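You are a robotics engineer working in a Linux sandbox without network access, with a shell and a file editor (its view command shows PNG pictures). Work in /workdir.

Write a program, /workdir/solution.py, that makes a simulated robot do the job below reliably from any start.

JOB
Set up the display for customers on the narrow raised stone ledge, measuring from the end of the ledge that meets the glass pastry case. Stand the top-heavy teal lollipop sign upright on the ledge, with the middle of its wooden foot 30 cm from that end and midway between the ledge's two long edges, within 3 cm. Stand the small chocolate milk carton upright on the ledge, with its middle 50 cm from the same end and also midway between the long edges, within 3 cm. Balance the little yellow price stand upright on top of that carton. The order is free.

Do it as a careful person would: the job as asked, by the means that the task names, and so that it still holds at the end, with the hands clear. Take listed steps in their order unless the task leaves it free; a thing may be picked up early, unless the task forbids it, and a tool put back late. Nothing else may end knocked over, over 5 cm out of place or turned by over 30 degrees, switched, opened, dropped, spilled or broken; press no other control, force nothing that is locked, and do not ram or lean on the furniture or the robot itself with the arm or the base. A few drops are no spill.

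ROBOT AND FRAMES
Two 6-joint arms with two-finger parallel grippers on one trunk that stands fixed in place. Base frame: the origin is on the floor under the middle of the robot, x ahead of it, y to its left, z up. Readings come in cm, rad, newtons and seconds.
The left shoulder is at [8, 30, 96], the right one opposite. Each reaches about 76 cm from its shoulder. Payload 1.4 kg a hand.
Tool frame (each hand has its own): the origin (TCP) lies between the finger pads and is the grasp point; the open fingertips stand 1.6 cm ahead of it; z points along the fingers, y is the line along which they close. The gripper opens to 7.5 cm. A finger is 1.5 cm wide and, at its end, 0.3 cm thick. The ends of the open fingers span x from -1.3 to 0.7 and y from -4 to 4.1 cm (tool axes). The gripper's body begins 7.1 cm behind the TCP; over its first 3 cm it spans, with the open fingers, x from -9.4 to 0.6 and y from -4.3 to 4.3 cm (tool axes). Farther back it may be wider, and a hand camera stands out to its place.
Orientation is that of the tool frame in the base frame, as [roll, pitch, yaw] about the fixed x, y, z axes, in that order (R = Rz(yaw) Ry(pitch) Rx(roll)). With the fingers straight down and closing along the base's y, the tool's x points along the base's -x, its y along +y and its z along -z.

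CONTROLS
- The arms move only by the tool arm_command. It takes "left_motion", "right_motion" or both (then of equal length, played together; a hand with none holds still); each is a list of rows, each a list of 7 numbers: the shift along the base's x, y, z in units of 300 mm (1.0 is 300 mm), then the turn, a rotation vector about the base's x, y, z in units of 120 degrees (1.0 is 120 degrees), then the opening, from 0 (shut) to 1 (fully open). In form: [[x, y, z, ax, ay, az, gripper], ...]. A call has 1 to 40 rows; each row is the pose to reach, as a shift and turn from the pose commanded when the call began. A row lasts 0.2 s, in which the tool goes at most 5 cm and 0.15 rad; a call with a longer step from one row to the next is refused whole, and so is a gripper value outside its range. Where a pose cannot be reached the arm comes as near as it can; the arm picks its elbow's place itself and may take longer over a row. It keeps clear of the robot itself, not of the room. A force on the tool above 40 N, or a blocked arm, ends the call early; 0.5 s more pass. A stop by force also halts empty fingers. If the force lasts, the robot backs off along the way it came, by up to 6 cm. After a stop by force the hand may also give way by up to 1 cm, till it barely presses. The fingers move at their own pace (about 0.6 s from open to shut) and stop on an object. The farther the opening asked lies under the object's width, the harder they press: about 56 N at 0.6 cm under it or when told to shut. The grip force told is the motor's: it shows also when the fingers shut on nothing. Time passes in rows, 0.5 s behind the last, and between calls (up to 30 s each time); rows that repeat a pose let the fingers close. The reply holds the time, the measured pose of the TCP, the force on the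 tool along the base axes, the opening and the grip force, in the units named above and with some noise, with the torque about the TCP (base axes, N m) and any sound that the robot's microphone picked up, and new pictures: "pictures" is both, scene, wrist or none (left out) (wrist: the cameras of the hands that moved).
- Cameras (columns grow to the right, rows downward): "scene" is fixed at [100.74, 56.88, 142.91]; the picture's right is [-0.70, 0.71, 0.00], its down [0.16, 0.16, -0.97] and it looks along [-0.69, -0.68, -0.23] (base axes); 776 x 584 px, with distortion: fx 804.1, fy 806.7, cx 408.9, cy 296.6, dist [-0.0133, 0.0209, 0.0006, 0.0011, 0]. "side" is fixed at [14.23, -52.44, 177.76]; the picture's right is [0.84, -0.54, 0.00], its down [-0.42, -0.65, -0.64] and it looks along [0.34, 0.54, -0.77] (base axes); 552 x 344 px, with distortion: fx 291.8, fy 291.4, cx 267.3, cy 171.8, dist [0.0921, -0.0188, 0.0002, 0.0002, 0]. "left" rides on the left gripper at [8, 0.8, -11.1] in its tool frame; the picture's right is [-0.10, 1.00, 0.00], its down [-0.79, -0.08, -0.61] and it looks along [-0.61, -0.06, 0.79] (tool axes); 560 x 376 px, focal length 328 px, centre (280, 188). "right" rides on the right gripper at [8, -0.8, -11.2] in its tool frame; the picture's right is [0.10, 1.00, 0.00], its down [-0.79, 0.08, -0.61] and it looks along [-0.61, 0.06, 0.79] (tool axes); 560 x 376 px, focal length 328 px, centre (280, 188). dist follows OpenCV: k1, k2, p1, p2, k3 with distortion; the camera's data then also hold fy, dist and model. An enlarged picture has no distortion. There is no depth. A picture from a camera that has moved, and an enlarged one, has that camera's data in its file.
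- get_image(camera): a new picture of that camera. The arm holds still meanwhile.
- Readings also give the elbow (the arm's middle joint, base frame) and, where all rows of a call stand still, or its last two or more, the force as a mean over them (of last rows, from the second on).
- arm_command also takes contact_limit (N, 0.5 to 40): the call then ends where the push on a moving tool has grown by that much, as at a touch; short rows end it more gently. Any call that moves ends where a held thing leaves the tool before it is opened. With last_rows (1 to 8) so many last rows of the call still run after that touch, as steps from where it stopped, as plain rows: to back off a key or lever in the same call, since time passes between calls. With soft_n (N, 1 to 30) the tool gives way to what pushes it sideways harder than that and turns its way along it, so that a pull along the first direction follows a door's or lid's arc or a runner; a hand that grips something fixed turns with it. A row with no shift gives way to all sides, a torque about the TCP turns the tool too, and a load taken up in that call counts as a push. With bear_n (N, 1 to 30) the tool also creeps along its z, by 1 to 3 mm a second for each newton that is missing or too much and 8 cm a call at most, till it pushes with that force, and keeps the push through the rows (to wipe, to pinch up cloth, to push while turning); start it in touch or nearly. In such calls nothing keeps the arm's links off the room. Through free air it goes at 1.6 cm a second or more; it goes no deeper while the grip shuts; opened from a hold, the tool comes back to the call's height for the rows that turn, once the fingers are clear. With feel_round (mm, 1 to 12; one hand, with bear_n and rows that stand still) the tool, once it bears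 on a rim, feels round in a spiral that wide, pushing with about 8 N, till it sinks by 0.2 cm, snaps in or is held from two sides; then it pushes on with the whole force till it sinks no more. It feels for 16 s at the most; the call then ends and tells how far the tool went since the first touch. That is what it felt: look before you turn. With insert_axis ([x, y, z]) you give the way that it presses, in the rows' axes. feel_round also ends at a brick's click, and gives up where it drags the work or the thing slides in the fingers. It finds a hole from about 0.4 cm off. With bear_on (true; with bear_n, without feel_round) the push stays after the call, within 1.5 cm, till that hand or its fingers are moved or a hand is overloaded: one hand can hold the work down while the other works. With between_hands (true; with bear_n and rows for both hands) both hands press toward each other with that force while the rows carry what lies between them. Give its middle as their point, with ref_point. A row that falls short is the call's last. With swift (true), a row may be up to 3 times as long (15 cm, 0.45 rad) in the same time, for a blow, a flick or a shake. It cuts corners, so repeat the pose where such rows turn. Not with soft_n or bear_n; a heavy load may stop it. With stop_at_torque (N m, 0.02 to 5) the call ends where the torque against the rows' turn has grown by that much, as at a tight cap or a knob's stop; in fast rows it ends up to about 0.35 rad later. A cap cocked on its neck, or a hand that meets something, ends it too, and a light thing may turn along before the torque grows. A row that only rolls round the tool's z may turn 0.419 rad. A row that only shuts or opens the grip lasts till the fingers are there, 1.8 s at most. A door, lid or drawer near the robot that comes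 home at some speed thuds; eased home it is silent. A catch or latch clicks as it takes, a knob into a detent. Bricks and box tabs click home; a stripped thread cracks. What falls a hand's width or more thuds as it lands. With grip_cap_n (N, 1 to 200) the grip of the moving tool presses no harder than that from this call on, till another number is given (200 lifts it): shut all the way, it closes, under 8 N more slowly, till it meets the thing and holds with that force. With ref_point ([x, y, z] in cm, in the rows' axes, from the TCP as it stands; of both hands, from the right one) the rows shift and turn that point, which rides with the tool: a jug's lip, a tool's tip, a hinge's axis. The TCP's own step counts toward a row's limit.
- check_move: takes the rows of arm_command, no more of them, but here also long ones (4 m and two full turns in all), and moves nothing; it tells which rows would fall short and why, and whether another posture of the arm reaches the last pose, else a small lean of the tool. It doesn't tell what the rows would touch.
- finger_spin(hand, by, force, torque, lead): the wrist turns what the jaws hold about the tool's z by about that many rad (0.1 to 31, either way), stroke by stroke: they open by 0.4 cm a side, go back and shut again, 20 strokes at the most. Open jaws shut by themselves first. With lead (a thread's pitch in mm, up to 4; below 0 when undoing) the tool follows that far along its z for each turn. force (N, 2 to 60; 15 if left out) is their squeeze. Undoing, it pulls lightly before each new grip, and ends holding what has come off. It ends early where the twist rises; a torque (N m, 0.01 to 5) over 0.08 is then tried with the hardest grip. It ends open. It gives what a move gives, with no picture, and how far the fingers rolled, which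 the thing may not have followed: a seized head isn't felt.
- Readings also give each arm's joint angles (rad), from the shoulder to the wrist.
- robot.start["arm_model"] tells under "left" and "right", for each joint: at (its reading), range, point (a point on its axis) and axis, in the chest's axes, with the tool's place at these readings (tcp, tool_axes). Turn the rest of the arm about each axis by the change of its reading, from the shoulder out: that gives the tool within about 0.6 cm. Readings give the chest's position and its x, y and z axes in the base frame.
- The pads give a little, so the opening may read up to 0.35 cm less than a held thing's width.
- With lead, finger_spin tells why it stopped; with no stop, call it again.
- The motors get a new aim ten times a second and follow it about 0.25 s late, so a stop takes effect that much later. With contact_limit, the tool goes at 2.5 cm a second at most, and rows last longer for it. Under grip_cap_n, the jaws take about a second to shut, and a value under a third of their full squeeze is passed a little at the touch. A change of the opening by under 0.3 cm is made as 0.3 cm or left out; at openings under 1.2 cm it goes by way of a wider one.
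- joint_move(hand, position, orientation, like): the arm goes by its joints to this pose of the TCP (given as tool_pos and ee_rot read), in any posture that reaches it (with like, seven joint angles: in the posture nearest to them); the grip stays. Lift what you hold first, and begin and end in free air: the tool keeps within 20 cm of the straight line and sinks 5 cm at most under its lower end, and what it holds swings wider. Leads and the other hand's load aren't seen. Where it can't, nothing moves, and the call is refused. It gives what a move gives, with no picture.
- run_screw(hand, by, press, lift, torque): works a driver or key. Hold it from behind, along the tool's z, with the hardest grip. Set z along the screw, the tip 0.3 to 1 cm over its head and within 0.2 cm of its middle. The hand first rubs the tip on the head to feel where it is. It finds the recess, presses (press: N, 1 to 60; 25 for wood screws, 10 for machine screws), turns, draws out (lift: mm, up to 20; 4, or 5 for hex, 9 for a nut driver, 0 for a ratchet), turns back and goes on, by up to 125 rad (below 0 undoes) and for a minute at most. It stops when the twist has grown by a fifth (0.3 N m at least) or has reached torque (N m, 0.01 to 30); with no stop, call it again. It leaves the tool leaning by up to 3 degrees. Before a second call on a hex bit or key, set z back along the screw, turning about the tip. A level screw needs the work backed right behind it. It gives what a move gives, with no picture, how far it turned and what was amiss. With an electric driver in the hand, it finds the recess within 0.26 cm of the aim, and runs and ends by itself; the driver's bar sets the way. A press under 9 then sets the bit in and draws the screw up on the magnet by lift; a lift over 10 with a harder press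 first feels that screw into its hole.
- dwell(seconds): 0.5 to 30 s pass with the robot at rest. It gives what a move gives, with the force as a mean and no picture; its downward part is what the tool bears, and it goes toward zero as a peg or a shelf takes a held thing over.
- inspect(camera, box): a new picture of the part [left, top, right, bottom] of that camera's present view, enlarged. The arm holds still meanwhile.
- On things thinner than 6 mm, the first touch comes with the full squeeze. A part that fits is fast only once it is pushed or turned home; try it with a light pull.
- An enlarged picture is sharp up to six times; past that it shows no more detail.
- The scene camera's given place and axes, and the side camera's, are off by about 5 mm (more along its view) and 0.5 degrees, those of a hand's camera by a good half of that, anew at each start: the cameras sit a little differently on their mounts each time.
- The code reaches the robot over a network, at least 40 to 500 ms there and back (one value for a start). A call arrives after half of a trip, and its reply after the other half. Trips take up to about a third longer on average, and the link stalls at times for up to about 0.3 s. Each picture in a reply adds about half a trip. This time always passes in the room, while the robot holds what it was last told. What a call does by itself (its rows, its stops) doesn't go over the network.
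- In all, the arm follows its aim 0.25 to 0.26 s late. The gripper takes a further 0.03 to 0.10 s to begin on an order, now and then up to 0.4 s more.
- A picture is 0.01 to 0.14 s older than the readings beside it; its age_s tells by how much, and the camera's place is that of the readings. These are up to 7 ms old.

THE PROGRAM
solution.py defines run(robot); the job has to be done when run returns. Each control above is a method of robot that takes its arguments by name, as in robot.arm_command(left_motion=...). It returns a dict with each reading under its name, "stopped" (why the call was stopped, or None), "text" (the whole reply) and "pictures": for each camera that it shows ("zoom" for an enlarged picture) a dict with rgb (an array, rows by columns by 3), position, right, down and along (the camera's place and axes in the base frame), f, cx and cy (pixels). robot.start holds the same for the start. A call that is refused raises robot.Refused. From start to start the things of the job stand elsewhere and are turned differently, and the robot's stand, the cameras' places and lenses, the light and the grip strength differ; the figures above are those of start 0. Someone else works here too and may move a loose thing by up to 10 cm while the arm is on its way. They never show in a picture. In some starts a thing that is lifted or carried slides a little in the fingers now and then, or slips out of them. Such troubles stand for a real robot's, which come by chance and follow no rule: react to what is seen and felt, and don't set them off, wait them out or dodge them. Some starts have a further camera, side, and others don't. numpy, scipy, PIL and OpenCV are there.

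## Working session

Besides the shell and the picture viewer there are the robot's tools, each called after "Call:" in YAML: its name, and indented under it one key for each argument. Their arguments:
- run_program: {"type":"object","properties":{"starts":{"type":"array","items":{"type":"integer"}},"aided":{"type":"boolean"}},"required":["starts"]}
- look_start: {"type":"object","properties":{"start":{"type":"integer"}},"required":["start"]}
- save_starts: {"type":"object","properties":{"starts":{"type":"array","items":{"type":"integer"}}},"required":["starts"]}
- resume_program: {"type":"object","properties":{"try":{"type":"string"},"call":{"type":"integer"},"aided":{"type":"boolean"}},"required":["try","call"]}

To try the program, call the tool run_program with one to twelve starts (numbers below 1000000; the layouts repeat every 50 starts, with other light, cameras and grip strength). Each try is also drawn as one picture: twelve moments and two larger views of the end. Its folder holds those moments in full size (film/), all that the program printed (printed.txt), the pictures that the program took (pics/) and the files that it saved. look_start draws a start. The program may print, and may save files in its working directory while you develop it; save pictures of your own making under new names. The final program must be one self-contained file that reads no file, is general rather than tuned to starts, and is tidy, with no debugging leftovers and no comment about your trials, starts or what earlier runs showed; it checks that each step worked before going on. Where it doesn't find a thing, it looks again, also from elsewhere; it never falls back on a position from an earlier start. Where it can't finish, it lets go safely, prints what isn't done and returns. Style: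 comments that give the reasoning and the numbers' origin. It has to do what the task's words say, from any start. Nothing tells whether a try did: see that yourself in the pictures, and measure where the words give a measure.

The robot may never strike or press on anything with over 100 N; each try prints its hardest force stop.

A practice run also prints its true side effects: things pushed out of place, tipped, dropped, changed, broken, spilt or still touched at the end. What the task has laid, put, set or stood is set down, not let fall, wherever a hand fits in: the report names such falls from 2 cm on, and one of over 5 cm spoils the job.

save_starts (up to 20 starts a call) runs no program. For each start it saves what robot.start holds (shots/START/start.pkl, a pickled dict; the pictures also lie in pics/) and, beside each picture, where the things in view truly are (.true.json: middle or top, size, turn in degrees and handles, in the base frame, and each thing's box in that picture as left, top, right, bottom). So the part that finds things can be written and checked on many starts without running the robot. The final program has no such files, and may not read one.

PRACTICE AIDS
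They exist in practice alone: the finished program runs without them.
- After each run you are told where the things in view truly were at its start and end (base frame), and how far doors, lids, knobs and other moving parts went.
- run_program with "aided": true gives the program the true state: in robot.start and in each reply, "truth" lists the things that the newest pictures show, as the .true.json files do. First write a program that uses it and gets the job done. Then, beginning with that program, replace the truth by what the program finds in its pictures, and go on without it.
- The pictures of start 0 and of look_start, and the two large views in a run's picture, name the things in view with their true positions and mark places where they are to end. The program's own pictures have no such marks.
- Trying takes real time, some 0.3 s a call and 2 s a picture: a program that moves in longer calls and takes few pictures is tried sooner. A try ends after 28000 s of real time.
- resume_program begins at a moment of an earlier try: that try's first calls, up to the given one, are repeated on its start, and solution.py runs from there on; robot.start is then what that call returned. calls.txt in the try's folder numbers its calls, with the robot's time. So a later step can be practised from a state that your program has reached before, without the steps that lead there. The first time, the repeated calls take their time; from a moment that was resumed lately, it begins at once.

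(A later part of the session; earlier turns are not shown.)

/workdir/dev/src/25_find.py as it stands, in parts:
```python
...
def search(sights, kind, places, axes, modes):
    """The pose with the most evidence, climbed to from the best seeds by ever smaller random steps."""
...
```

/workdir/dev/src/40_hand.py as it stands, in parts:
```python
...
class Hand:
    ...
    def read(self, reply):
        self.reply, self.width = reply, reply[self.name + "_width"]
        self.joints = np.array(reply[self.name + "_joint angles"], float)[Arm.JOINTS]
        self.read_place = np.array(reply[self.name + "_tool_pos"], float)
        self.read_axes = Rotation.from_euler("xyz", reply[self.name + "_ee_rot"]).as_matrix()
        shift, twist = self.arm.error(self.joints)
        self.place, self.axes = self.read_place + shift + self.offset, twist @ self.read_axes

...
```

```bash
cd /workdir/dev; cat src/25_find.py
```

```text
# ----------------------------------------------------------------------------
# Finding the things: a coarse painted model of each is fitted to the pictures
# ----------------------------------------------------------------------------
def sides(box, colour):
    """The four walls and the top of a box as patches."""
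    (x0, y0, z0), (x1, y1, z1) = box
    ring = np.array([(x0, y0, z0), (x1, y0, z0), (x1, y1, z0), (x0, y1, z0), (x0, y0, z0)])
    walls = [(colour, 1, a, b - a, (0, 0, z1 - z0)) for a, b in zip(ring, ring[1:])]
    return walls + [(colour, 1, (x0, y0, z1), (x1 - x0, 0, 0), (0, y1 - y0, 0))]


def both_ways(patches):
    """Patches and their twins half a turn round the upright."""
    twin = np.array([-1, -1, 1])
    return patches + [(colour, sign, twin * corner, twin * right, twin * up) for colour, sign, corner, right, up in patches]


def wall(colour, sign, x0, x1, z0, z1, y):
    return colour, sign, (x0, y, z0), (x1 - x0, 0, 0), (0, 0, z1 - z0)


def end_wall(colour, sign, y0, y1, z0, z1):
    return colour, sign, (3, y0, z0), (0, y1 - y0, 0), (0, 0, z1 - z0)


# A patch is (colour, sign, corner, rightward side, upward side) as seen from outside, in the thing's
# frame. Sign 1: it has that colour. Sign 0: mostly so. Sign -1: it must not have it, which pins down the outline.
POST = wall("wood", 1, -0.5, 0.5, 2.9, 11.3, 0)
PATCHES = {
    "sign": sides(PARTS["sign"][0], "wood") + sides(PARTS["sign"][1], "wood") + [
        wall("teal", 1, -6.1, 6.1, 11.7, 24.5, -0.5), wall("teal", -1, -6.1, 6.1, 10.0, 11.2, -0.5),
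        ("wood", 1, (-6.2, -0.5, 11.3), (0, 0.65, 0), (12.4, 0, 0)),        # the board's underside
        POST, wall("wood", -1, -1.7, -0.7, 4.5, 10.5, 0), wall("wood", -1, 0.7, 1.7, 4.5, 10.5, 0)],
    "carton": both_ways([
        wall("ochre", 1, -1.4, 3, 0, 8.5, -2),
        wall("green", 1, -3, -2.6, 0, 8.5, -2), wall("green", 0, -2.6, -1.8, 0, 8.5, -2),    # stripe with dots
        wall("green", 1, -1.8, -1.4, 0, 8.5, -2),
        end_wall("green", 1, -2, -1.6, 0, 8.5), end_wall("green", 1, 1.6, 2, 0, 8.5),        # frame of two labels
        end_wall("green", 1, -1.6, 1.6, 0, 0.7), end_wall("green", 1, -1.6, 1.6, 2.8, 3.5),
        end_wall("green", 1, -1.6, 1.6, 7.75, 8.5),
        end_wall("green", -1, -1.5, 1.5, 0.8, 2.7), end_wall("green", -1, -1.5, 1.5, 3.6, 7.65),
        end_wall("green", -1, -2, 2, 8.6, 9.2), end_wall("green", -1, -2, 2, -0.7, -0.1)])
    + sides(PARTS["carton"][0], "ochre")[4:],
    "stand": both_ways([
        wall("card", 1, -3.3, 3.3, 0.1, 3.1, 0),
        wall("card", -1, -4.3, -3.5, 0.1, 3.1, 0), wall("card", -1, 3.5, 4.3, 0.1, 3.1, 0),
        wall("card", -1, -3.3, 3.3, 3.3, 4.1, 0), wall("card", -1, -3.3, 3.3, -0.9, -0.1, 0)]),
}
WORTH = {"teal": 0.3, "green": 2.0, "card": 1.0, "ochre": 1.0, "wood": 1.0}     # evens out the colours' areas


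def dots(kind, pitch):
    """Scattered points on a kind's patches, per colour and sign: points, and normals scaled by area."""
    random, rows = np.random.default_rng(0), {}
    for colour, sign, corner, right, up in PATCHES[kind]:
        counts = [int(np.clip(round(np.linalg.norm(side) / pitch), 1, 6 / pitch)) for side in (right, up)]
        cells = np.array(list(product(*map(range, counts))))
        for point in corner + (cells + random.random(cells.shape)) / counts @ [right, up]:
            rows.setdefault((colour, sign), []).append([point, np.cross(right, up) / len(cells)])
    return {(colour, sign): np.float32(found).swapaxes(0, 1) for (colour, sign), found in rows.items() if sign}


DOTS = {(kind, fine): dots(kind, 0.45 if fine else 1.0) for kind in PATCHES for fine in (False, True)}


def compare(view, depth, kind, places, axes, slack=1):
    """For each pose: the evidence for it (pixels, roughly), the share of its colours found, the share in sight.

    With `slack`, a colour counts as found, or as absent, if it is so within that many pixels.
    """
    evidence = found = seen = facing = 0
    eye = np.float32(apply(flip(axes), view.place - places))
    brush = np.ones((2 * round(slack * view.focal / 328) + 1,) * 2, np.uint8)
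    for (colour, sign), (points, normals) in DOTS[kind, slack <= 1].items():
        rays = eye[:, None] - points
        area = np.maximum((rays * normals).sum(-1), 0) / (rays ** 2).sum(-1) ** 1.5 * 328 ** 2 * WORTH[colour]
        world = places[:, None] + points @ flip(axes)
        score = sample((cv2.dilate if sign > 0 else cv2.erode)(view.scores[colour], brush), view.project(world))
        shown = area * view.sees(depth, world)
        evidence = evidence + (shown * (2 * score - 1 if sign > 0 else -1.5 * score)).sum(1)
        found = found + sign * (shown * score).sum(1)
        if sign > 0:
            seen, facing = seen + shown.sum(1), facing + area.sum(1)
    return evidence, found / (seen + 1), seen / (facing + 1)


def search(sights, kind, places, axes, modes):
    """The pose with the most evidence, climbed to from the best seeds by ever smaller random steps."""
    random = np.random.default_rng(1)

    def evidence(places, axes, slack):
        return sum(compare(view, depth, kind, places, axes, slack)[0] for view, depth in sights)

    value = evidence(places, axes, 5)
    for scale, climbers, slack in ((1, 60, 4), (0.8, 40, 3), (0.6, 30, 2), (0.5, 12, 1), (0.35, 8, 1), (0.25, 4, 1), (0.15, 4, 1)):
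        best = np.argsort(-value)[:climbers]
        tries = scale * random.normal(size=(climbers, 40, len(modes))) @ modes
        tries[:, 0] = 0
        places, axes = places[best, None] + tries[..., :3], turn(tries[..., 3:]) @ axes[best, None]
        value = evidence(places.reshape(-1, 3), axes.reshape(-1, 3, 3), slack).reshape(climbers, -1)
        chosen = np.arange(climbers), value.argmax(1)
        places, axes, value = places[chosen], axes[chosen], value[chosen]
    return Thing(kind, places[value.argmax()], axes[value.argmax()])


def outline(view, thing):
    """Points where the model's colours end in the picture: colour, point, outward normal in the picture."""
    eye = (view.place - thing.place) @ thing.axes
    canvas = np.zeros(view.depth.shape, np.uint8)
    colours, rows = [], [np.zeros((0, 3, 3))]
    for patch in PATCHES[thing.kind]:
        colour, sign, corner, right, up = patch
        if patch is POST:       # being round, it faces every way
            right = unit(np.cross(UP, eye))
            corner = corner[2] * UP - right / 2
        if sign >= 0 and colour != "teal" and np.cross(right, up) @ (eye - corner) > 0:     # teal has a double rim
            ring = thing.place + (corner + np.array([[0, 0], [1, 0], [1, 1], [0, 1]]) @ [right, up]) @ thing.axes.T
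            cv2.fillConvexPoly(canvas, np.int32(view.project(ring) * 16), list(COLOURS).index(colour) + 1, shift=4)
            for start, side, inward in zip(ring, np.roll(ring, -1, 0) - ring, np.roll(ring, 1, 0) - ring):
                count = int(min(np.linalg.norm(side) / 0.35 + 1, 20))
                points = start + np.outer((np.arange(count) + 0.5) / count, side)
                rows.append(np.stack([points, points + 0.01 * side, points + 0.01 * inward], 1))
                colours += [colour] * len(points)
    rows, colours = np.concatenate(rows), np.array(colours)
    pixels, along, inward = np.moveaxis(view.project(rows), 1, 0)
    normals = unit((along - pixels)[:, ::-1] * [1, -1] + 1e-12)
    normals *= -np.sign(((inward - pixels) * normals).sum(1))[:, None]
    keep = np.zeros(len(rows), bool)
    for colour in set(colours):
        painted = sample(np.float32(canvas == list(COLOURS).index(colour) + 1), pixels + [[[-2.5]], [[2.5]]] * normals)
        keep |= (colours == colour) & (painted[0] > 0.9) & (painted[1] < 0.1)
    return colours[keep], rows[keep, 0], normals[keep]


def find_rims(view, depth, thing, reach):
    """Where the picture shows the model's rims: model points, outward picture normals and offsets along them (px)."""
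    colours, points, normals = outline(view, thing)
    pixels = view.project(points)
    offsets = np.arange(-reach - 2, reach + 2.1, 0.5)
    lines = pixels[:, None] + offsets[:, None] * normals[:, None]
    score = np.zeros(lines.shape[:2])
    for colour in set(colours):
        score[colours == colour] = sample(view.scores[colour], lines[colours == colour])
    # A rim is the sharpest step at which the patch's colour ends.
    light = sample(view.light, lines)
    step = np.linalg.norm(light[:, 5:-3] - light[:, 3:-5], axis=-1)
    drop = score[:, :-8] - score[:, 8:]
    level = np.linalg.norm(light[:, :-8] + light[:, 8:], axis=-1) + 0.01
    merit = np.sqrt(step / level) * ramp(drop, 0.1, 0.6) * np.exp(-0.5 * (offsets[4:-4] / reach) ** 2)
    near = step ** 4 * (np.abs(np.arange(step.shape[1]) - merit.argmax(1)[:, None]) <= 3)
    offset = near @ offsets[4:-4] / (near.sum(1) + 1e-20)
    clear = sample(depth, pixels[:, None] + (offset[:, None, None] + [[-3], [3]]) * normals[:, None]).min(1)
    keep = (merit.max(1, initial=0) > 0.1) & (clear > view.local(points)[:, 2])
    return points[keep], normals[keep], offset[keep]


def refine(view, depth, thing, expected, modes):
    """Fit a thing's rims to the picture's: the thing, and the share of its outline in sight that agrees.

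    `modes` are the ways (shift, turn) in which it may differ from `expected`.
    """
    weight = np.linalg.inv(modes.T @ modes)
    for reach in np.array([0.5, 0.35, 0.25, 0.15, 0.12]) * view.focal / view.local(thing.place)[2]:
        points, normals, offsets = find_rims(view, depth, thing, max(2, round(reach)))
        motions = [np.tile(axis, (len(points), 1)) for axis in np.eye(3)] + [np.cross(axis, points - thing.place) for axis in np.eye(3)]
        pixels = view.project(points)
        jac = np.stack([((view.project(points + 1e-3 * motion) - pixels) * normals).sum(1) / 1e-3 for motion in motions], 1)
        now, change = np.r_[thing.place - expected.place, turn_vector(thing.axes @ expected.axes.T)], np.zeros(6)
        for _ in range(5):
            # Neighbouring points err alike, so each counts as a quarter of a measurement.
            width = max(0.7, reach / 3)
            trust = 0.25 / (1 + ((offsets - jac @ change) / width) ** 2) ** 2 / width ** 2
            normal = (jac.T * trust) @ jac + weight
            change = np.linalg.solve(normal, (jac.T * trust) @ offsets - weight @ now)
        thing = Thing(thing.kind, thing.place + change[:3], turn(change[3:]) @ thing.axes)
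    in_sight = view.sees(depth, outline(view, thing)[1]).sum()
    return thing, (np.abs(offsets - jac @ change) < width).sum() / max(in_sight, 35)     # a few points prove nothing


def is_there(view, depth, thing, match):
    """Whether a fit is a true one. These show over half of their colours and 45 % of their rims; chance ones under 30 %."""
    evidence, found, seen = np.ravel(compare(view, depth, thing.kind, thing.place[None], thing.axes[None]))
    return evidence > 0 and found > 0.5 and seen > 0.1 and match > 0.35


def edge_on(view, thing):
    """Whether the stand's card is seen so nearly along its length that its distance does not show."""
    return thing.kind == "stand" and abs(unit(thing.place - view.place) @ thing.axes[:, 1]) < 0.3


def seeds_for(scene, kind, centre, spread, count):
    """Random upright poses on the ledge round `centre`, and for the stand also on the carton."""
    random = np.random.default_rng(3)
    places = np.r_[centre[:2], scene.ledge.top] + random.uniform(-1, 1, (count, 3)) * spread
    if kind == "stand" and "carton" in scene.things:
        places[:400] = scene.goal("stand") + random.uniform(-1, 1, (400, 3)) * [2.5, 2.5, 0.7]
    return places, spin(random.uniform(-1, 1, count) * (0.7 if kind == "sign" else np.pi / 2) - np.pi / 2)


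def standing(scene, thing):
    """The thing set upright on what is under it: the ledge or, for the stand, the carton."""
    carton = scene.things.get("carton")
    on_carton = (thing.kind == "stand" and carton and thing.place[2] > scene.ledge.top + CARTON_HEIGHT / 2
                 and np.linalg.norm((thing.place - carton.place)[:2]) < 5)
    return Thing(thing.kind, np.r_[thing.place[:2], scene.ledge.top + (CARTON_HEIGHT if on_carton else 0)], spin(thing.yaw))


SLIDE = np.diag([1, 1, 0.35, 0, 0, 0.2])                # steps in the search for an upright thing
UPRIGHT = np.diag([3, 3, 1, 0.007, 0.007, 0.3])         # and its freedom in the fit


def locate(view, scene, kind, reach=12.0):
    """The thing as a close view shows it, within `reach` cm of where it was; None if it is not seen."""
    before, depth = scene.things[kind], view.sight(scene.ledge, scene.others(kind))

    def fit(places, axes):
        rough = search([(view, depth)], kind, places, axes, SLIDE)
        thing, match = refine(view, depth, rough, standing(scene, rough), UPRIGHT)
        return (Thing(kind, thing.place, spin(thing.yaw)), match) if is_there(view, depth, thing, match) else (None, 0)

    # Shelves behind share the things' colours, so a place further off has to fit clearly better than the old one.
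    nearby = np.random.default_rng(4).normal(size=(400, 6)) @ SLIDE
    thing, match = fit(before.place + nearby[:, :3], turn(nearby[:, 3:]) @ before.axes)
    if match < 0.75:
        other, other_match = fit(*seeds_for(scene, kind, before.place, [min(reach, 8), reach, 1.0], int(600 + 200 * reach)))
        if other_match > match + 0.1 and not edge_on(view, other):
            return other
    return thing


def locate_anywhere(views, scene, kind):
    """The thing's rough pose from several far views of the whole ledge; None if it is not seen."""
    sights = [(view, view.sight(scene.ledge, scene.others(kind))) for view in views]
    thing = search(sights, kind, *seeds_for(scene, kind, scene.ledge.spot(60), [6, 52, 0.7], 6000), SLIDE)
    evidence, found, _ = max(tuple(np.ravel(compare(*sight, kind, thing.place[None], thing.axes[None]))) for sight in sights)
    return standing(scene, thing) if evidence > 30 and found > 0.5 else None


def fit_held(view, ledge, expected, grip):
    """How a held thing sits in the fingers, whose pose is `grip`; None if it is not seen there."""
    place, axes = grip
    # It can slide down between the pads and swing about the closing line, but hardly move otherwise.
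    closing, ahead = axes[:, 1], unit(axes[:, 2] * [1, 1, 0])
    shifts = np.array([-2.0 * UP, 0.8 * ahead, 0.3 * closing])
    turns = np.array([0.12 * closing, 0.03 * ahead, 0.07 * UP])
    modes = np.r_[np.c_[shifts, 0 * shifts], np.c_[np.cross(turns, expected.place - place), turns]]
    seeds = np.array(list(product(np.arange(-0.5, 2.5, 0.25), (-1, 0, 1), (-1, 0, 1), np.arange(-3, 3.1, 0.6)))) @ modes[:4]
    places, tilts = expected.place + seeds[:, :3], turn(seeds[:, 3:]) @ expected.axes
    depth = view.sight(ledge, [])
    if expected.kind == "carton":       # its near face is in front of the fingers
        depth[:] = FAR
    evidence, found, _ = compare(view, depth, expected.kind, places, tilts, 2)
    # So near the lens, area misleads; the rims decide among the likeliest poses.
    fits = [refine(view, depth, Thing(expected.kind, places[i], tilts[i]), expected, modes)
            for i in np.argsort(-evidence * found ** 4)[:16:2]]
    # A fit that leaves the picture in part has fewer rims to show for itself.
    in_sight = compare(view, depth, expected.kind, *(np.array([getattr(fit[0], name) for fit in fits]) for name in ("place", "axes")))[2]
    thing, match = fits[np.argmax(in_sight * [match for _, match in fits])]
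    return thing if is_there(view, depth, thing, match) else None


def warmth_of(views, points):
    """For each row of `points`, how far its colour lies from the granite's towards orange; NaN if it is out of sight."""
    seen = [view.sees(view.depth, points) for view in views]
    total = sum((sample(view.warmth, view.project(points)) * shown).sum(1) for view, shown in zip(views, seen))
    count = np.sum(seen, axis=(0, 2))
    return np.where(count >= 10, total / np.maximum(count, 1), np.nan)


def step_in(places, warmth, lasting):
    """Where `warmth` steps up most sharply to stay up for `lasting` places, or None. These lie 1 mm apart."""
    rises = np.nan_to_num([min(np.mean(warmth[i + 3:i + 9]), np.mean(warmth[i + 3:i + 3 + lasting])) - np.mean(warmth[i - 8:i - 2])
                           for i in range(8, len(warmth) - 9)])
    if rises.max() < 0.1:       # even where gloss pales it most, the orange lies 0.15 from the granite
        return None
    round_best = slice(rises.argmax(), rises.argmax() + 17)
    slope = np.maximum(np.nan_to_num(np.gradient(warmth)), 0)[round_best] ** 2
    return np.average(places[round_best], weights=slope)


def find_near_edge(view, top, low, high):
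    """The x, between `low` and `high`, at which the ledge's lower front edge cuts off the orange counter."""
    across, along = np.arange(high, low, -0.1), view.place[1] + np.arange(-45, 45, 0.5)
    points = np.stack(np.broadcast_arrays(across[:, None], along, top - LEDGE_THICK), -1)
    return step_in(across, warmth_of([view], points), 6)


def find_end(views, near, top):
    """The y of the ledge's end, from where the orange counter begins beside the pastry case."""
    along = np.arange(-90, -20, 0.1)
    points = np.stack(np.broadcast_arrays(near + FRONT_SETBACK, along[:, None], top - np.arange(8.5, 16, 0.25)), -1)
    start = step_in(along, warmth_of(views, points), 80)       # pastries are orange too, but not for 8 cm on end
    return None if start is None else start - END_OVERHANG


def find_ledge(views):
    """The ledge as the views show it, or None. The orange counter under it makes the clearest edges."""
    edges = [edge for edge in (find_near_edge(view, LEDGE_HEIGHT, 32, 60) for view in views) if edge]
    end = find_end(views, np.median(edges), LEDGE_HEIGHT) if len(edges) >= 2 else None
    return None if end is None else Ledge(np.median(edges), end, LEDGE_HEIGHT)
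```

```bash
cd /workdir/dev; cat src/95_dev.py; cat lib.py; cat t18.py; cat odd.sh; cat ed.py; ls /workdir /workdir/* | head -100
```

```text
# ======== development diagnostics (not part of the final program) ========
import pickle, time, traceback
LOG, TR = [], {}
NAMES = {'sign': 'lollipop sign', 'carton': 'chocolate milk carton', 'stand': 'price stand'}
TAG = ['']
def _t(k):
    t = TR.get(NAMES[k])
    return t and Thing(k, t['centre'][:2] + [t['centre'][2] - {'sign': 12.45, 'carton': 4.25, 'stand': 1.6}[k]], spin(np.radians(t['yaw'])))
def _s(k):
    t = TR.get(NAMES[k]); return f"{t['centre']} y{t['yaw']:.0f} t{t['tilt']}".replace(', ', ',') if t else ''
def _f(v): return '(' + ','.join(f'{x:.1f}' for x in v) + ')'
def _e(th):
    t = _t(th.kind); return f"{_f(th.place - t.place)}{np.degrees(wrap(th.yaw - t.yaw, np.pi)):.0f}" if t else _f(th.place)
def P(*a): print(*a, file=OUT, flush=True)
OUT = open('dev.txt', 'w')
def _note(r):
    for t in r.get('truth', []): TR[t['name']] = t
def wrapm(cls, name):
    def deco(f):
        old = getattr(cls, name); setattr(cls, name, lambda *a, **k: f(old, *a, **k)); return f
    return deco
@wrapm(Hand, 'view_of')
def _(old, h, pic, axes):
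    v = old(h, pic, axes)
    if axes is getattr(h, 'seen_axes', None):
        LOG.append(dict(tag=TAG[0] + ' zoom' * (pic['f'] > 340), hand=h.name, pic=pic, place=h.place, axes=axes, read_place=h.read_place, read_axes=h.read_axes, joints=h.joints, width=h.width,
                        truth=dict(TR), clock=h.reply['clock'], vplace=v.place, vaxes=v.axes, white=np.mean(h.whites, 0) if h.whites else None, scene=pickle.loads(pickle.dumps(
                            JOB[0].scene and (vars(JOB[0].scene.ledge), {k: (t.place, t.axes) for k, t in JOB[0].scene.things.items()})))))
    return v
JOB = []; EDGE = [None]; _edge = find_near_edge
def find_near_edge(*a): EDGE[0] = _edge(*a); return EDGE[0]
@wrapm(Job, 'work')
def _(old, j): JOB.append(j); _note(j.robot.start); return old(j)
@wrapm(Job, 'survey')
def _(old, j):
    TAG[0] = 'survey'; n = len(LOG); old(j); l = TR.get("customers' ledge"); L = j.scene.ledge
    P('survey', len(LOG) - n, _f([L.near - l['top'][0] + 7, L.end - l['top'][1] + 95]) if l else vars(L), *[_e(t) for t in j.scene.things.values()])
@wrapm(Job, 'examine')
def _(old, j, h, k, hd):
    TAG[0] = k + ' look'; n = len(LOG); old(j, h, k, hd); l = TR.get("customers' ledge")
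    P(f'  look#{n}-{len(LOG)-1} {k[:2]} {h.name[0]}', _e(j.scene.things[k]), 'off', _f(h.offset), 'noedge' * (EDGE[0] is None), _s(k))
@wrapm(Job, 'transfer')
def _(old, j, p):
    aside = np.linalg.norm(p.result.place - j.scene.goal(p.kind)) > .5
    P(f"{p.kind}{'*' * int(aside)} {p.hand[0]} c{p.cost:.1f} w{p.width} az{np.degrees(heading_of(p.pick)):.0f}>{np.degrees(heading_of(p.put)):.0f} dip{np.degrees(-np.arcsin(p.pick[1][2, 2])):.0f} up{p.way[0][0][2] - p.pick[0][2]:.1f} t{j.hands[p.hand].reply['clock']:.0f}")
    old(j, p)
FIT = [None]; _fit = fit_held
def fit_held(*a): FIT[0] = _fit(*a); return FIT[0]
_locate = locate
def locate(view, scene, kind, reach=12.0):
    r = _locate(view, scene, kind, reach)
    if TAG[0] == kind + ' pre':
        P(f'  pre#{len(LOG)-1}', r and _f(spin(-heading_of((0, LOG[-1]['axes']))) @ (r.place - scene.things[kind].place)), _s(kind))
    elif r is None or np.linalg.norm(r.place - scene.things[kind].place) > 2.5: P(f'    #{len(LOG)-1} {TAG[0]}: {kind}', r and _f(r.place - scene.things[kind].place), r and _e(r))
    return r
@wrapm(Job, 'approach')
def _(old, j, h, p):
    TAG[0] = p.kind + ' pre'; r = old(j, h, p)
    if not r: P('  APPROACH ABANDONED')
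    return r
@wrapm(Job, 'grip')
def _(old, j, h, p):
    r = old(j, h, p); P('  grip', h.width, h.reply[h.name + '_grip_force'], r); return r
@wrapm(Job, 'load_slid')
def _(old, j, h, p):
    TAG[0] = p.kind + ' held'; b = p.held; r = old(j, h, p); t = p.held.carried(p.pick, h.pose)
    P(f'  held#{len(LOG)-1} w{h.width}', _s(p.kind), _e(t), '' if b is p.held else f"SLID {_f(p.held.place - b.place)} tilt {np.degrees(np.arccos(t.axes[2, 2])):.0f}", FIT[0] and p.kind != 'stand' and f'fit {_e(FIT[0])} t{np.degrees(np.arccos(FIT[0].axes[2, 2])):.0f}' or '', 'NOFIT' * (p.kind != 'stand' and FIT[0] is None)); return r
@wrapm(Hand, 'lower_until_touch')
def _(old, h, z, low):
    zs = []; sh = h.shift
    def shift(v, s): sh(v, s); zs.append(round(float(h.place[2] - z), 2))
    h.shift = shift
    try: r = old(h, z, low)
    finally: del h.shift
    P('  down', *zs, r, h.width); return r
_run = run
class Spy:
    def __init__(s, r): s.r, s.start, s.Refused = r, r.start, r.Refused
    def __getattr__(s, n):
        def call(**k):
            r = getattr(s.r, n)(**k); _note(r)
            for l in r.get('text', '').split('\n'):
                if n == 'arm_command' and not l.startswith(('left_', 'right_', 'chest', 'clock', 'truth')) and 'joints allow' not in l: P('    !!', TAG[0], l[:150])
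            return r
        return call
def run(robot):
    robot = Spy(robot)
    t0 = time.process_time()
    try: _run(robot)
    except Exception: print(traceback.format_exc()[-600:])
    finally:
        P('clock', max(h.reply['clock'] for h in JOB[0].hands.values()), 'cpu', round(time.process_time() - t0)); pickle.dump(LOG, open('log.pkl', 'wb'))
import pickle,sys,glob,time,re
from geo import load,truth
from mont import mont
for f in ('10_base','20_see','25_find','30_plan','40_hand'): exec(compile(open(f'/workdir/dev/src/{f}.py').read(),f,'exec'))
np.set_printoptions(suppress=True,linewidth=200,precision=2)
NAMES = {'sign': 'lollipop sign', 'carton': 'chocolate milk carton', 'stand': 'price stand'}
def rawview(e):
    p=e['pic']; A=np.column_stack([p[k] for k in('right','down','along')]); A=Rotation.from_matrix(A).as_matrix(); pos=np.array(p['position'])
    v=View(p,pos,A)
    for P in hand_outline(e['width']): v.cover(v.depth,e['place']+P@e['axes'].T)
    return v
def tthing(e,k):
    t=e['truth'][NAMES[k]]; h={'sign':12.45,'carton':4.25,'stand':1.6}[k]
    return Thing(k,np.array(t['centre'])-[0,0,h] if t['tilt'] else t['centre'][:2]+[t['foot_top_z'][0]],spin(np.radians(t['yaw']))),t['tilt']
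def ledge_of(e): l=e['truth']["customers' ledge"]['top']; return Ledge(l[0]-7,l[1]-95,104.5)
def correct(e,v,c): C=turn(c); v.axes=C@v.axes; v.place=e['place']+C@(v.place-e['place'])
def level(e,v,prior=np.zeros(3),sd=0.06):
    correct(e,v,prior); c,cov=level_by_edges(v,np.eye(3)*sd**2); correct(e,v,c)
    return turn_vector(turn(c)@turn(prior)),cov
def draw(v,th,col=(255,0,255)):
    im=v.rgb.copy()
    if th is None: return im
    for p in v.project(outline(v,th)[1]): cv2.circle(im,tuple(np.clip(np.round(p*16),-1e6,1e6).astype(int)),8,col,-1,cv2.LINE_AA,4)
    if hasattr(th,'dbg'):
        for p,ok in zip(*th.dbg): cv2.circle(im,tuple(np.round(p*16).astype(int)),10,(0,255,0) if ok else (255,0,0),-1,cv2.LINE_AA,4)
    return im
def crop(v,im,th,half):
    c=th.place+UP*{'sign':7,'carton':4.2,'stand':1.6}[th.kind]; p=v.project(c); w=half*v.focal/v.local(c)[2]
    M=np.array([[-150/w,0,150+p[0]*150/w],[0,-150/w,150+p[1]*150/w]]); return cv2.warpAffine(im,M,(300,300),flags=cv2.INTER_CUBIC)[...,::-1]
def logs(pat='00[567]_*'):
    for f in sorted(glob.glob(f'/workdir/runs/{pat}/log.pkl')):
        L=pickle.load(open(f,'rb')); W={h:np.median([rawview(e).white() for e in L if e['hand']==h and e['tag']=='survey'],0) for h in('left','right')}
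        yield f.split('/')[-2],L,W
PAL=dict(teal=(0,255,255),green=(0,255,0),card=(255,255,0),ochre=(0,80,255),wood=(255,0,0),orange=(255,0,255))
def cmap(v): return np.clip(sum(v.scores[k][...,None]*np.array(c) for k,c in PAL.items()),0,255).astype(np.uint8)
def get(run,i):
    r,L,W=next(logs('00[567]_start%s'%run if isinstance(run,int) else run)); e=L[i]
    if 'zoom' in e['tag']: c,_=level(L[i-1],rawview(L[i-1])); v=rawview(e); correct(e,v,c)
    else: v=rawview(e); level(e,v)
    v.classify(W[e['hand']]); return e,v
class Fake:
    start=load(0)
    def set(s,e):
        h=e['hand']; q=np.insert(e['joints'],2,0); s.r={h+'_tool_pos':e.get('read_place',e['place']),h+'_ee_rot':Rotation.from_matrix(e.get('read_axes',e['axes'])).as_euler('xyz'),h+'_joint angles':q,h+'_width':e['width'],'pictures':{h:e['pic'],'zoom':e['pic']}}
    def get_image(s,camera): return s.r
    def inspect(s,camera,box): return s.r
def fakehands():
    F=Fake(); return F,{h:Hand(F,h) for h in('left','right')}
def LL(run): return pickle.load(open(glob.glob(f'/workdir/runs/{run}/log.pkl')[-1],'rb'))
def nview(L,i):
    e=L[i]; v=View(e['pic'],e['vplace'],e['vaxes'])
    for P in hand_outline(e['width']): v.cover(v.depth,e['place']+P@e['axes'].T)
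    w=e['white'] if e['white'] is not None else v.white(); v.classify(w); return v
def nscene(e): return Scene(Ledge(**e['scene'][0]),{k:Thing(k,*p) for k,p in e['scene'][1].items()})
def upr(im): return np.ascontiguousarray(im[::-1,::-1,::-1])
from lib import *
# locate / fit_held on logged pictures: [(run,i)], fit (magenta), truth (green)
ims=[];lab=[];cm=[]
for run,i in eval(sys.argv[1]):
    run=run if '_' in run else '015_start'+run
    L=LL(run); e=L[i]; v=nview(L,i); k=e['tag'].split()[0]; S=nscene(e); b=S.things[k]; T=tthing(e,k)[0]; T.place[2]=e['truth'][NAMES[k]]['centre'][2]-{'sign':12.45,'carton':4.25,'stand':1.6}[k]
    d=v.sight(S.ledge,S.others(k))
    if 'held' in e['tag']:
        j=max(j for j in range(i) if L[j]['tag']==k+' pre'); A=L[j]['axes']; h=L[j]['place'][2]-b.place[2]-{'sign':0,'carton':3}[k]
        g=(e['place'],e['axes']); b=b.carried((b.place+h*UP,A),g); r=fit_held(v,S.ledge,b,g); d[:]=FAR
    else: r=locate(v,S,k,2.0 if 'zoom' in e['tag'] else 12.0)
    def info(t): th,m=refine(v,d,t,t,UPRIGHT); return f'{(th.place-T.place).round(1)} {np.degrees(wrap(th.yaw-T.yaw,np.pi)):.0f} {np.ravel(compare(v,d,k,th.place[None],th.axes[None]))} m{m:.2f}'
    print(run[-3:],i,e['tag'],'found',r and info(r),'| truth',info(T),'| before',(b.place-T.place).round(1))
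    im=draw(v,r); v2=v.rgb; v.rgb=im; im=draw(v,T,(0,255,0)); v.rgb=v2
    if len(sys.argv)>2: ims.append(crop(v,im,T,7)); cm.append(crop(v,cmap(v),T,7))
    else: ims.append(upr(im)); cm.append(upr(cmap(v)))
    lab.append(f'{run[-3:]} {i}')
n=len(ims); w=min(560,1880//min(n,4))
if len(sys.argv)>2: mont(ims+cm,'m1.png',n,300,300,lab+['']*n)
else: mont(ims+cm*(n<=4),'m1.png',min(4,n),w,w*376//560,lab+['']*n)
#!/bin/sh
# odd.sh RUNPREFIX : the unusual lines of dev.txt
for d in /workdir/runs/$1_*; do echo "== ${d##*/}"; grep -E '!!|SLID|NOFIT|ABAND|None|False|^    #' $d/dev.txt | cut -c1-150 | head -${2:-12}; done
import os; os.chdir('/workdir/dev/src')
def sub(f,*pairs):
    s=open(f).read()
    for a,b in pairs:
        assert a in s,(f,a); s=s.replace(a,b)
    open(f,'w').write(s)
def cut(f,a,b,new):
    s=open(f).read(); i=s.index(a); j=s.index(b,i) if b else len(s); open(f,'w').write(s[:i]+new+s[j:])
/workdir/solution.py

/workdir:
__pycache__
dev
pics
runs
shots
solution.py
start0

/workdir/__pycache__:
solution.cpython-313.pyc

/workdir/dev:
a.py
boot.py
build.sh
col.pkl
col.py
d.pkl
e1.py
e2.py
e3.py
e4.py
e5.py
e6.py
ed.py
err.pkl
ex1.py
ex2.py
geo.py
kin.py
lib.py
m1.png
m2.png
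m3.png
mont.py
mot.py
mount.npy
odd.sh
old
src
t1.py
t10.py
t11.py
t12.py
t13.py
t14.py
t15.py
t16.py
t17.py
t18.py
t19.py
t2.py
t20.py
t21.pkl
t21.py
t22.py
t23.py
t24.py
t25.py
t26.py
t27.py
t3.py
t4.py
t5.py
t6.py
t7.py
t8.py
t9.py
tab.py
tplan.py
vl.py
vv.py

/workdir/pics:

/workdir/runs:
002_start1
003_start0
004_start1
004_start10
004_start3
004_start8
005_start4
005_start9
006_start0
006_start1
006_start12
006_start14
006_start2
006_start3
007_start50
007_start53
007_start55
007_start56
007_start57
007_start58
008_start100
```

```bash
cd /workdir/dev; cat ../runs/016_start154/dev.txt | cut -c1-170; cat ../runs/016_start154/printed.txt; python3 t18.py "[('016_start154',21),('016_start154',25),('016_start154',29)]"
```

```text
survey 4 (1.3,-0.1) (1.1,0.2,0.0)-5 (-0.4,1.1,0.0)12 (1.0,0.9,0.0)9
  look#4-4 ca l (1.2,0.6,0.0)-2 off (0.9,0.0,0.1)  [52.6,24.8,108.7] y-126 t0
  look#5-6 st l (0.9,1.2,0.0)0 off (1.0,0.0,-0.2)  [51.0,3.9,106.1] y-158 t0
  look#7-7 si r (1.3,-0.5,0.0)-0 off (0.0,0.0,-0.3)  [50.8,-17.0,116.9] y-90 t0
sign r c0.1 w1.0 az-0>-0 dip11 up2.5 t40
  pre#8 (-0.6,-0.1,0.0) [50.8,-17.0,116.9] y-90 t0
  grip 0.9 41.1 True
  held#9 w0.9 [51.0,-17.0,119.7] y-90 t1 (1.2,-0.4,0.1)-0  fit (0.7,-0.5,0.1)1 t1 
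  held#10 w0.9 [51.7,-28.4,119.0] y-91 t3 (0.9,-0.1,-0.0)0  fit (0.4,-0.2,0.0)2 t2 
  down 1.49 1.2 0.95 0.58 0.21 0.06 0.02 -0.02 0.0 True 0.9
  look#11-11 si r (1.3,-0.4,0.0)0 off (0.1,0.0,-0.4)  [51.3,-28.4,116.9] y-90 t0
  look#12-13 st r (1.2,0.3,0.0)0 off (0.2,0.0,-0.5)  [51.0,3.9,106.1] y-158 t0
stand* r c0.9 w0.2 az22>10 dip14 up2.5 t86
  pre#14 (2.1,-0.2,-0.0) [51.0,3.9,106.1] y-158 t0
  grip 0.09 58.0 True
  held#15 w0.09 [50.6,4.3,108.1] y-158 t2 (1.6,-0.2,0.6)0   
  held#16 w0.09 [51.1,-17.8,109.1] y-170 t1 (1.5,-0.1,0.5)-0   
  down 1.42 1.28 1.01 0.65 0.48 0.43 0.46 0.47 True 0.09
  look#17-18 st r (1.1,0.2,0.0)0 off (0.4,0.0,-0.4)  [50.9,-17.9,106.1] y-170 t0
  look#19-20 st l (1.0,1.0,0.0)0 off (1.0,0.0,-0.9)  [50.9,-17.9,106.1] y-170 t0
  look#21-21 ca l (1.3,1.6,0.0)0 off (1.2,0.0,-0.1)  [52.6,24.8,108.7] y-126 t0
carton l c1.6 w6.0 az-36>-40 dip24 up2.5 t144
  pre#22 (1.0,-1.3,0.2) [52.6,24.8,108.7] y-126 t0
  APPROACH ABANDONED
  look#23-24 st l (0.9,1.1,0.0)-1 off (1.2,0.0,-1.0)  [50.9,-17.9,106.1] y-170 t0
  look#25-25 ca l (3.6,-1.6,0.0)-6 off (3.4,0.0,0.3)  [52.6,24.8,108.7] y-126 t0
carton l c2.6 w4.0 az40>-30 dip24 up2.5 t164
  pre#26 (1.7,2.5,0.7) [52.6,24.8,108.7] y-126 t0
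  APPROACH ABANDONED
    #27 stand look: stand (2.2,-0.2,1.2) (3.1,0.9,1.2)-0
  look#27-28 st l (1.0,0.9,0.0)-0 off (1.2,0.0,-0.9)  [50.9,-17.9,106.1] y-170 t0
    #29 carton look: carton (-2.6,-1.9,-0.8) (0.8,-0.5,-0.7)2
  look#29-29 ca l (1.9,-0.5,0.0)2 off (2.3,0.0,-0.1)  [52.6,24.8,108.7] y-126 t0
carton l c1.8 w6.0 az-34>-30 dip24 up2.5 t187
  pre#30 (0.3,0.5,0.9) [52.6,24.8,108.7] y-126 t0
  grip 6.05 11.5 True
  held#31 w6.05 [52.4,24.3,111.0] y-127 t1 (2.1,-0.0,0.2)3  fit (2.3,-0.2,0.4)0 t1 
  held#32 w6.05 [50.1,-8.7,110.6] y-125 t3 (2.4,0.4,0.5)4  fit (2.5,0.3,0.7)1 t3 
  down 1.06 0.62 0.62 0.54 0.58 True 6.05
  look#33-33 ca r (1.2,-0.4,0.0)-1 off (0.1,0.0,-0.4)  [50.5,-9.5,108.7] y-123 t0
clock 238.9 cpu 37
Stopped, since there is no safe grip for the next step. Not done: stand.
154 21 carton look found [ 1.1  1.6 -0.7] 0 [4126.12    0.77    1.  ] m0.51 | truth [ 1.1  1.6 -0.7] 0 [4088.86    0.76    1.  ] m0.50 | before [1.2 0.6 0. ]
154 25 carton look found [ 0.9 -0.4 -1. ] 2 [8977.55    0.89    0.96] m0.73 | truth [-0.1  0.1 -0. ] -11 [7355.29    0.79    0.99] m0.51 | before [ 1.3 -0.   0. ]
154 29 carton look found [ 0.8 -0.6 -0.8] 2 [8801.94    0.88    0.97] m0.66 | truth [ 0.5 -1.5 -0.7] -17 [7933.29    0.86    1.  ] m0.54 | before [3.4 1.3 0. ]
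```

View /workdir/dev/m1.png

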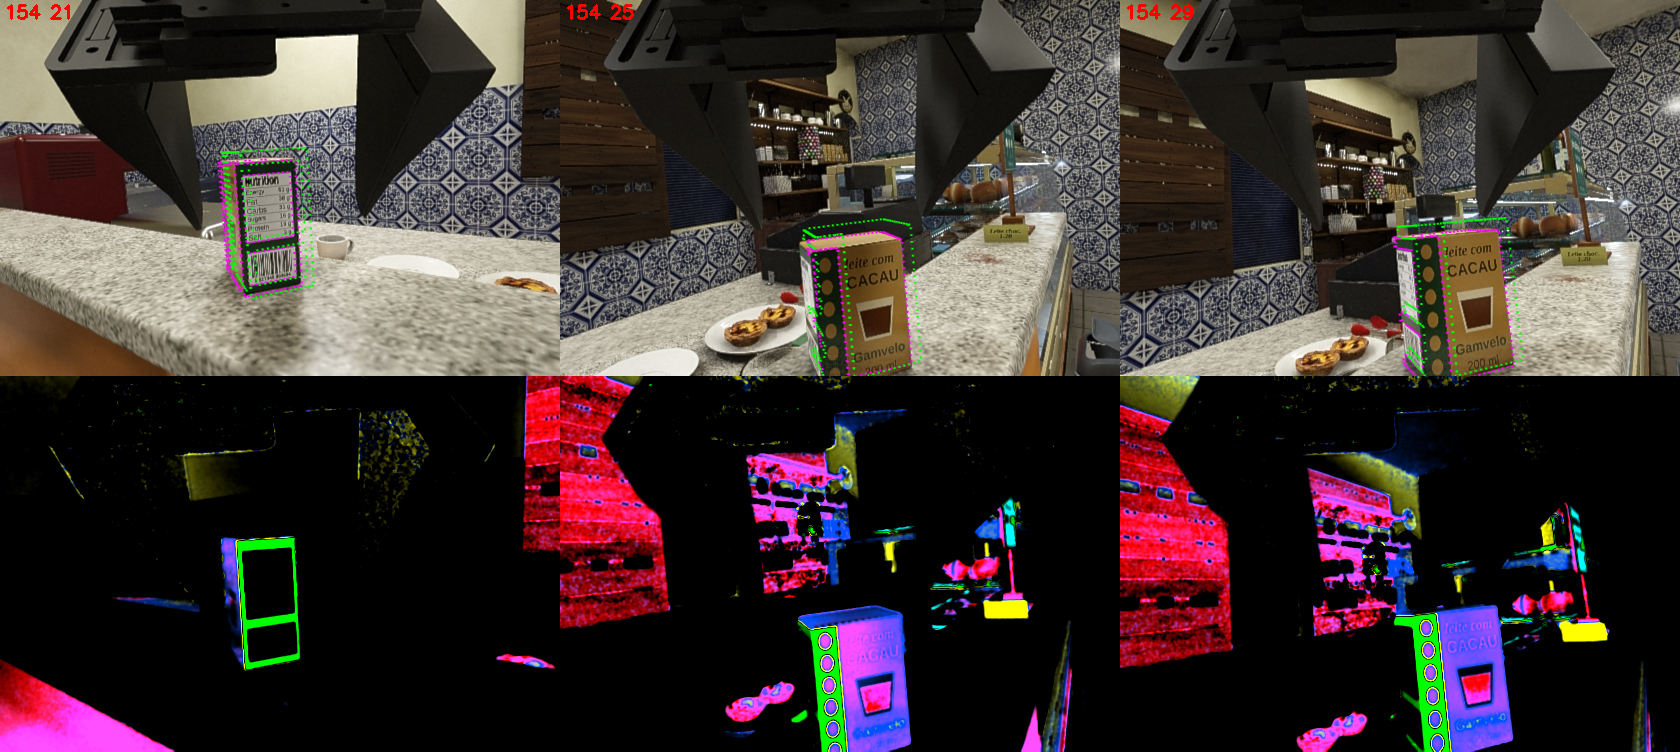

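```bash
cd /workdir/dev; cat > t28.py <<'E'
import glob,re,numpy as np,sys
np.set_printoptions(suppress=True,precision=2,linewidth=200)
R={}
num=lambda s:np.array([float(x) for x in s.split(',')])
for f in sorted(glob.glob('/workdir/runs/%s_*/dev.txt'%sys.argv[1])):
    L=open(f).read().split('\n')
    for i,l in enumerate(L):
        m=re.match(r'(sign|carton|stand)\*? (\w) c\S+ w(\S+) az(-?\d+)',l)
        if not m: continue
        k=m[1]; az=np.radians(float(m[4])); B=[x for x in L[i+1:i+6] if '!!' not in x]
        p=re.match(r'  pre#(\d+) \((\S+)\) \[(\S+)\]',B[0]); h=len(B)>2 and re.match(r'  held#\d+ w\S+ \[(\S+)\] \S+ \S+ \((\S+)\)',B[2])
        if not p or not h or 'SLID' in B[2]: 
            if not p: print(f[14:26],k,B[0][:50])
            continue
        d=num(h[1])-num(p[3]); ax=np.array([[np.cos(az),np.sin(az)],[-np.sin(az),np.cos(az)]]); s=ax@d[:2]
        ft=re.search(r'fit \((\S+)\)',B[2]); fd=ax@(num(ft[1])-num(h[2]))[:2] if ft else [np.nan]*2
        R.setdefault(k,[]).append((*num(p[2]),*s,*fd,float(m[3])))
for k,v in R.items():
    v=np.array(v); print(k,len(v),'pre along/across/up mean',v[:,:3].mean(0),'sd',v[:,:3].std(0),'max',np.abs(v[:,:3]).max(0))
    print('   shift across sd',v[:,4].std().round(2),'max',np.abs(v[:,4]).max().round(2),'after correction sd',(v[:,4]+v[:,1]).std().round(2),'max',np.abs(v[:,4]+v[:,1]).max().round(2),'corr',np.corrcoef(v[:,1],v[:,4])[0,1].round(2))
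    ok=np.isfinite(v[:,5])
    if ok.any(): print('   held along mean',v[ok,5].mean().round(2),'sd',v[ok,5].std().round(2),'corr with pre',np.corrcoef(v[ok,0],v[ok,5])[0,1].round(2))
E
python3 t28.py '01[456]'
```

```text
014_start106 sign   pre#11 None [49.4,-14.3,116.9] y-90 t0
014_start107 sign   pre#9 None [51.7,-4.8,116.9] y-90 t0
014_start108 stand   pre#43 None [55.4,-0.6,106.1] y139 t0
014_start111 sign   pre#9 None [52.2,-4.1,116.9] y-90 t0
014_start111 sign   pre#17 None [52.2,-4.1,116.9] y-90 t0
014_start111 sign   pre#25 None [52.2,-4.1,116.9] y-90 t0
014_start111 sign   pre#27 None [52.2,-4.1,116.9] y-90 t0
014_start111 sign   pre#41 None [52.2,-4.1,116.9] y-90 t0
sign 29 pre along/across/up mean [-0.43 -0.17  0.3 ] sd [0.2  0.19 0.25] max [0.9 0.7 0.8]
   shift across sd 0.28 max 1.0 after correction sd 0.17 max 0.6 corr -0.8
   held along mean -0.23 sd 0.18 corr with pre 0.42
carton 31 pre along/across/up mean [ 0.02 -0.08  0.11] sd [0.27 0.29 0.22] max [0.9 0.9 0.9]
   shift across sd 0.92 max 1.98 after correction sd 0.89 max 2.37 corr -0.27
   held along mean 0.02 sd 0.24 corr with pre 0.79
stand 48 pre along/across/up mean [-0.01  0.01  0.07] sd [0.88 0.29 0.19] max [2.4 1.2 0.8]
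   shift across sd 0.69 max 2.69 after correction sd 0.68 max 2.67 corr -0.24
```

```bash
cd /workdir/dev; sed -i 's/        ft=re.search/        if d[0]<-0.9: continue\n        ft=re.search/' t28.py; python3 t28.py '01[456]' | grep -v None; cat ../runs/016_start116/dev.txt | cut -c1-120 | sed -n 1,60p
```

```text
sign 28 pre along/across/up mean [-0.43 -0.15  0.29] sd [0.2  0.17 0.25] max [0.9 0.4 0.8]
   shift across sd 0.24 max 1.0 after correction sd 0.17 max 0.6 corr -0.73
   held along mean -0.23 sd 0.18 corr with pre 0.42
stand 44 pre along/across/up mean [ 0.05 -0.    0.05] sd [0.89 0.29 0.15] max [2.4 1.2 0.4]
   shift across sd 0.26 max 0.6 after correction sd 0.3 max 1.34 corr -0.4
carton 20 pre along/across/up mean [ 0.07 -0.06  0.1 ] sd [0.24 0.24 0.21] max [0.4 0.5 0.9]
   shift across sd 0.27 max 0.7 after correction sd 0.23 max 0.6 corr -0.6
   held along mean 0.0 sd 0.24 corr with pre 0.84
survey 4 (0.0,-0.4) (-0.5,-0.0,0.0)-1 (-0.6,0.5,0.0)-2 (0.0,0.5,0.0)3
  look#4-4 ca l (-0.0,0.6,0.0)1 off (1.1,0.0,-0.4)  [57.3,20.5,108.7] y131 t0
  look#5-6 st l (0.2,1.3,0.0)0 off (1.3,0.0,-0.3)  [54.1,0.8,106.1] y153 t0
  look#7-7 si r (0.1,-0.5,0.0)0 off (0.6,0.0,-0.1)  [55.5,-9.8,116.9] y-90 t0
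sign r c0.1 w1.0 az0>0 dip11 up2.5 t43
  pre#8 (-0.6,-0.2,0.2) [55.5,-9.8,116.9] y-90 t0
  grip 0.91 36.9 True
  held#9 w0.91 [55.7,-9.5,119.4] y-90 t1 (0.0,-0.6,-0.1)0  fit (-0.2,-0.8,0.2)1 t2 
  held#10 w0.91 [56.6,-29.0,119.3] y-90 t3 (-0.4,-0.0,0.1)-0  fit (-0.6,-0.2,0.4)0 t2 
  down 1.44 1.13 0.85 0.47 0.28 0.03 0.04 0.06 0.09 True 0.91
  look#11-11 si r (0.1,-0.6,-0.0)-0 off (0.7,0.0,-0.3)  [56.5,-28.9,117.0] y-90 t0
  look#12-13 st r (0.3,-0.2,0.0)-0 off (0.4,0.0,-0.3)  [54.1,0.8,106.1] y153 t0
stand* r c1.2 w0.2 az-17>-10 dip14 up2.5 t94
  pre#14 (-0.6,-0.0,0.0) [54.1,0.8,106.1] y153 t0
  grip 0.17 8.7 True
  held#15 w0.17 [54.3,0.8,109.3] y164 t1 (0.1,-0.2,-0.4)-1   
  held#16 w0.17 [54.2,-17.8,108.1] y170 t1 (-0.2,-0.2,-0.3)-1   
  down 1.5 1.3 1.01 0.75 0.36 0.2 0.05 -0.21 -0.36 -0.34 -0.32 True 0.17
  look#17-18 st r (0.1,-0.0,0.0)0 off (0.7,0.0,-0.2)  [53.7,-18.1,106.1] y170 t0
  look#19-20 st l (0.0,1.3,0.0)0 off (1.0,0.0,-0.4)  [53.7,-18.1,106.1] y170 t0
  look#21-21 ca l (-0.0,1.0,0.0)0 off (1.2,0.0,-0.2)  [57.3,20.5,108.7] y131 t0
carton l c2.6 w4.0 az-41>-40 dip24 up2.5 t156
  pre#22 (0.2,-0.2,0.1) [57.3,20.5,108.7] y131 t0
  grip 4.08 10.4 True
  held#23 w4.01 [54.5,21.2,111.7] y140 t3 (-0.4,0.4,-0.2)0  fit (0.1,0.4,0.1)-1 t3 
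  held#24 w4.01 [53.3,-9.5,111.5] y139 t4 (-0.1,0.8,-0.3)-0  fit (0.4,0.7,0.0)-1 t4 
  down 1.34 0.65 -0.04 -0.05 -0.11 -0.11 True 4.01
  look#25-25 ca l (-0.0,0.8,0.0)0 off (1.0,0.0,-0.1)  [56.3,-10.3,108.7] y140 t0
  look#26-26 ca r (-0.1,-0.5,0.0)2 off (0.7,0.0,-0.2)  [56.3,-10.3,108.7] y140 t0
  look#27-28 st r (0.1,0.0,0.0)1 off (0.6,0.0,-0.4)  [53.7,-18.1,106.1] y170 t0
  look#29-30 st l (0.2,1.5,0.0)0 off (1.2,0.0,-0.4)  [53.7,-18.1,106.1] y170 t0
  look#31-31 ca l (0.4,0.7,0.0)0 off (1.2,0.0,-0.1) noedge [56.3,-10.3,108.7] y140 t0
stand r c0.8 w0.2 az-10>-10 dip14 up11.0 t218
  pre#32 (-0.3,-1.5,-0.1) [53.7,-18.1,106.1] y170 t0
  APPROACH ABANDONED
  look#33-33 si r (0.2,-0.8,-0.0)-0 off (0.7,0.0,-0.2)  [56.5,-28.9,117.0] y-90 t0
  look#34-34 ca r (-0.1,-0.6,0.0)2 off (0.6,0.0,-0.3)  [56.3,-10.3,108.7] y140 t0
  look#35-36 st r (0.1,-0.0,0.0)0 off (0.7,0.0,-0.3)  [53.7,-18.1,106.1] y170 t0
  look#37-38 st l (0.1,1.4,0.0)0 off (1.1,0.0,-0.3)  [53.7,-18.1,106.1] y170 t0
  look#39-39 ca l (0.4,0.7,0.0)0 off (1.1,0.0,-0.2) noedge [56.3,-10.3,108.7] y140 t0
stand r c0.8 w0.2 az-10>-10 dip14 up11.0 t249
  pre#40 (-0.3,-1.4,-0.1) [53.7,-18.1,106.1] y170 t0
  APPROACH ABANDONED
  look#41-41 ca r (-0.0,-0.7,0.0)2 off (0.6,0.0,-0.2)  [56.3,-10.3,108.7] y140 t0
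  look#42-43 st r (0.0,0.1,0.0)0 off (0.7,0.0,-0.2)  [53.7,-18.1,106.1] y170 t0
  look#44-45 st l (0.1,1.5,0.0)0 off (1.1,0.0,-0.3)  [53.7,-18.1,106.1] y170 t0
  look#46-46 ca l (0.4,0.7,0.0)0 off (1.1,0.0,-0.1) noedge [56.3,-10.3,108.7] y140 t0
stand r c0.8 w0.2 az-10>-10 dip14 up11.0 t276
  pre#47 (-0.0,-1.4,-0.0) [53.7,-18.1,106.1] y170 t0
  APPROACH ABANDONED
  look#48-48 ca r (-0.1,-0.7,0.0)2 off (0.6,0.0,-0.3)  [56.3,-10.3,108.7] y140 t0
  look#49-50 st r (0.1,0.0,0.0)0 off (0.7,0.0,-0.2)  [53.7,-18.1,106.1] y170 t0
  look#51-52 st l (0.1,1.5,0.0)0 off (1.0,0.0,-0.3)  [53.7,-18.1,106.1] y170 t0
  look#53-53 ca l (0.3,0.7,0.0)0 off (1.0,0.0,-0.1) noedge [56.3,-10.3,108.7] y140 t0
stand r c0.8 w0.2 az-10>-10 dip14 up11.0 t302
  pre#54 (-0.4,-1.4,-0.0) [53.7,-18.1,106.1] y170 t0
  APPROACH ABANDONED
  look#55-55 ca r (-0.1,-0.8,0.0)1 off (0.6,0.0,-0.2)  [56.3,-10.3,108.7] y140 t0
  look#56-57 st r (0.1,0.1,0.0)1 off (0.7,0.0,-0.3)  [53.7,-18.1,106.1] y170 t0
  look#58-59 st l (0.1,1.4,0.0)0 off (1.1,0.0,-0.2)  [53.7,-18.1,106.1] y170 t0
```

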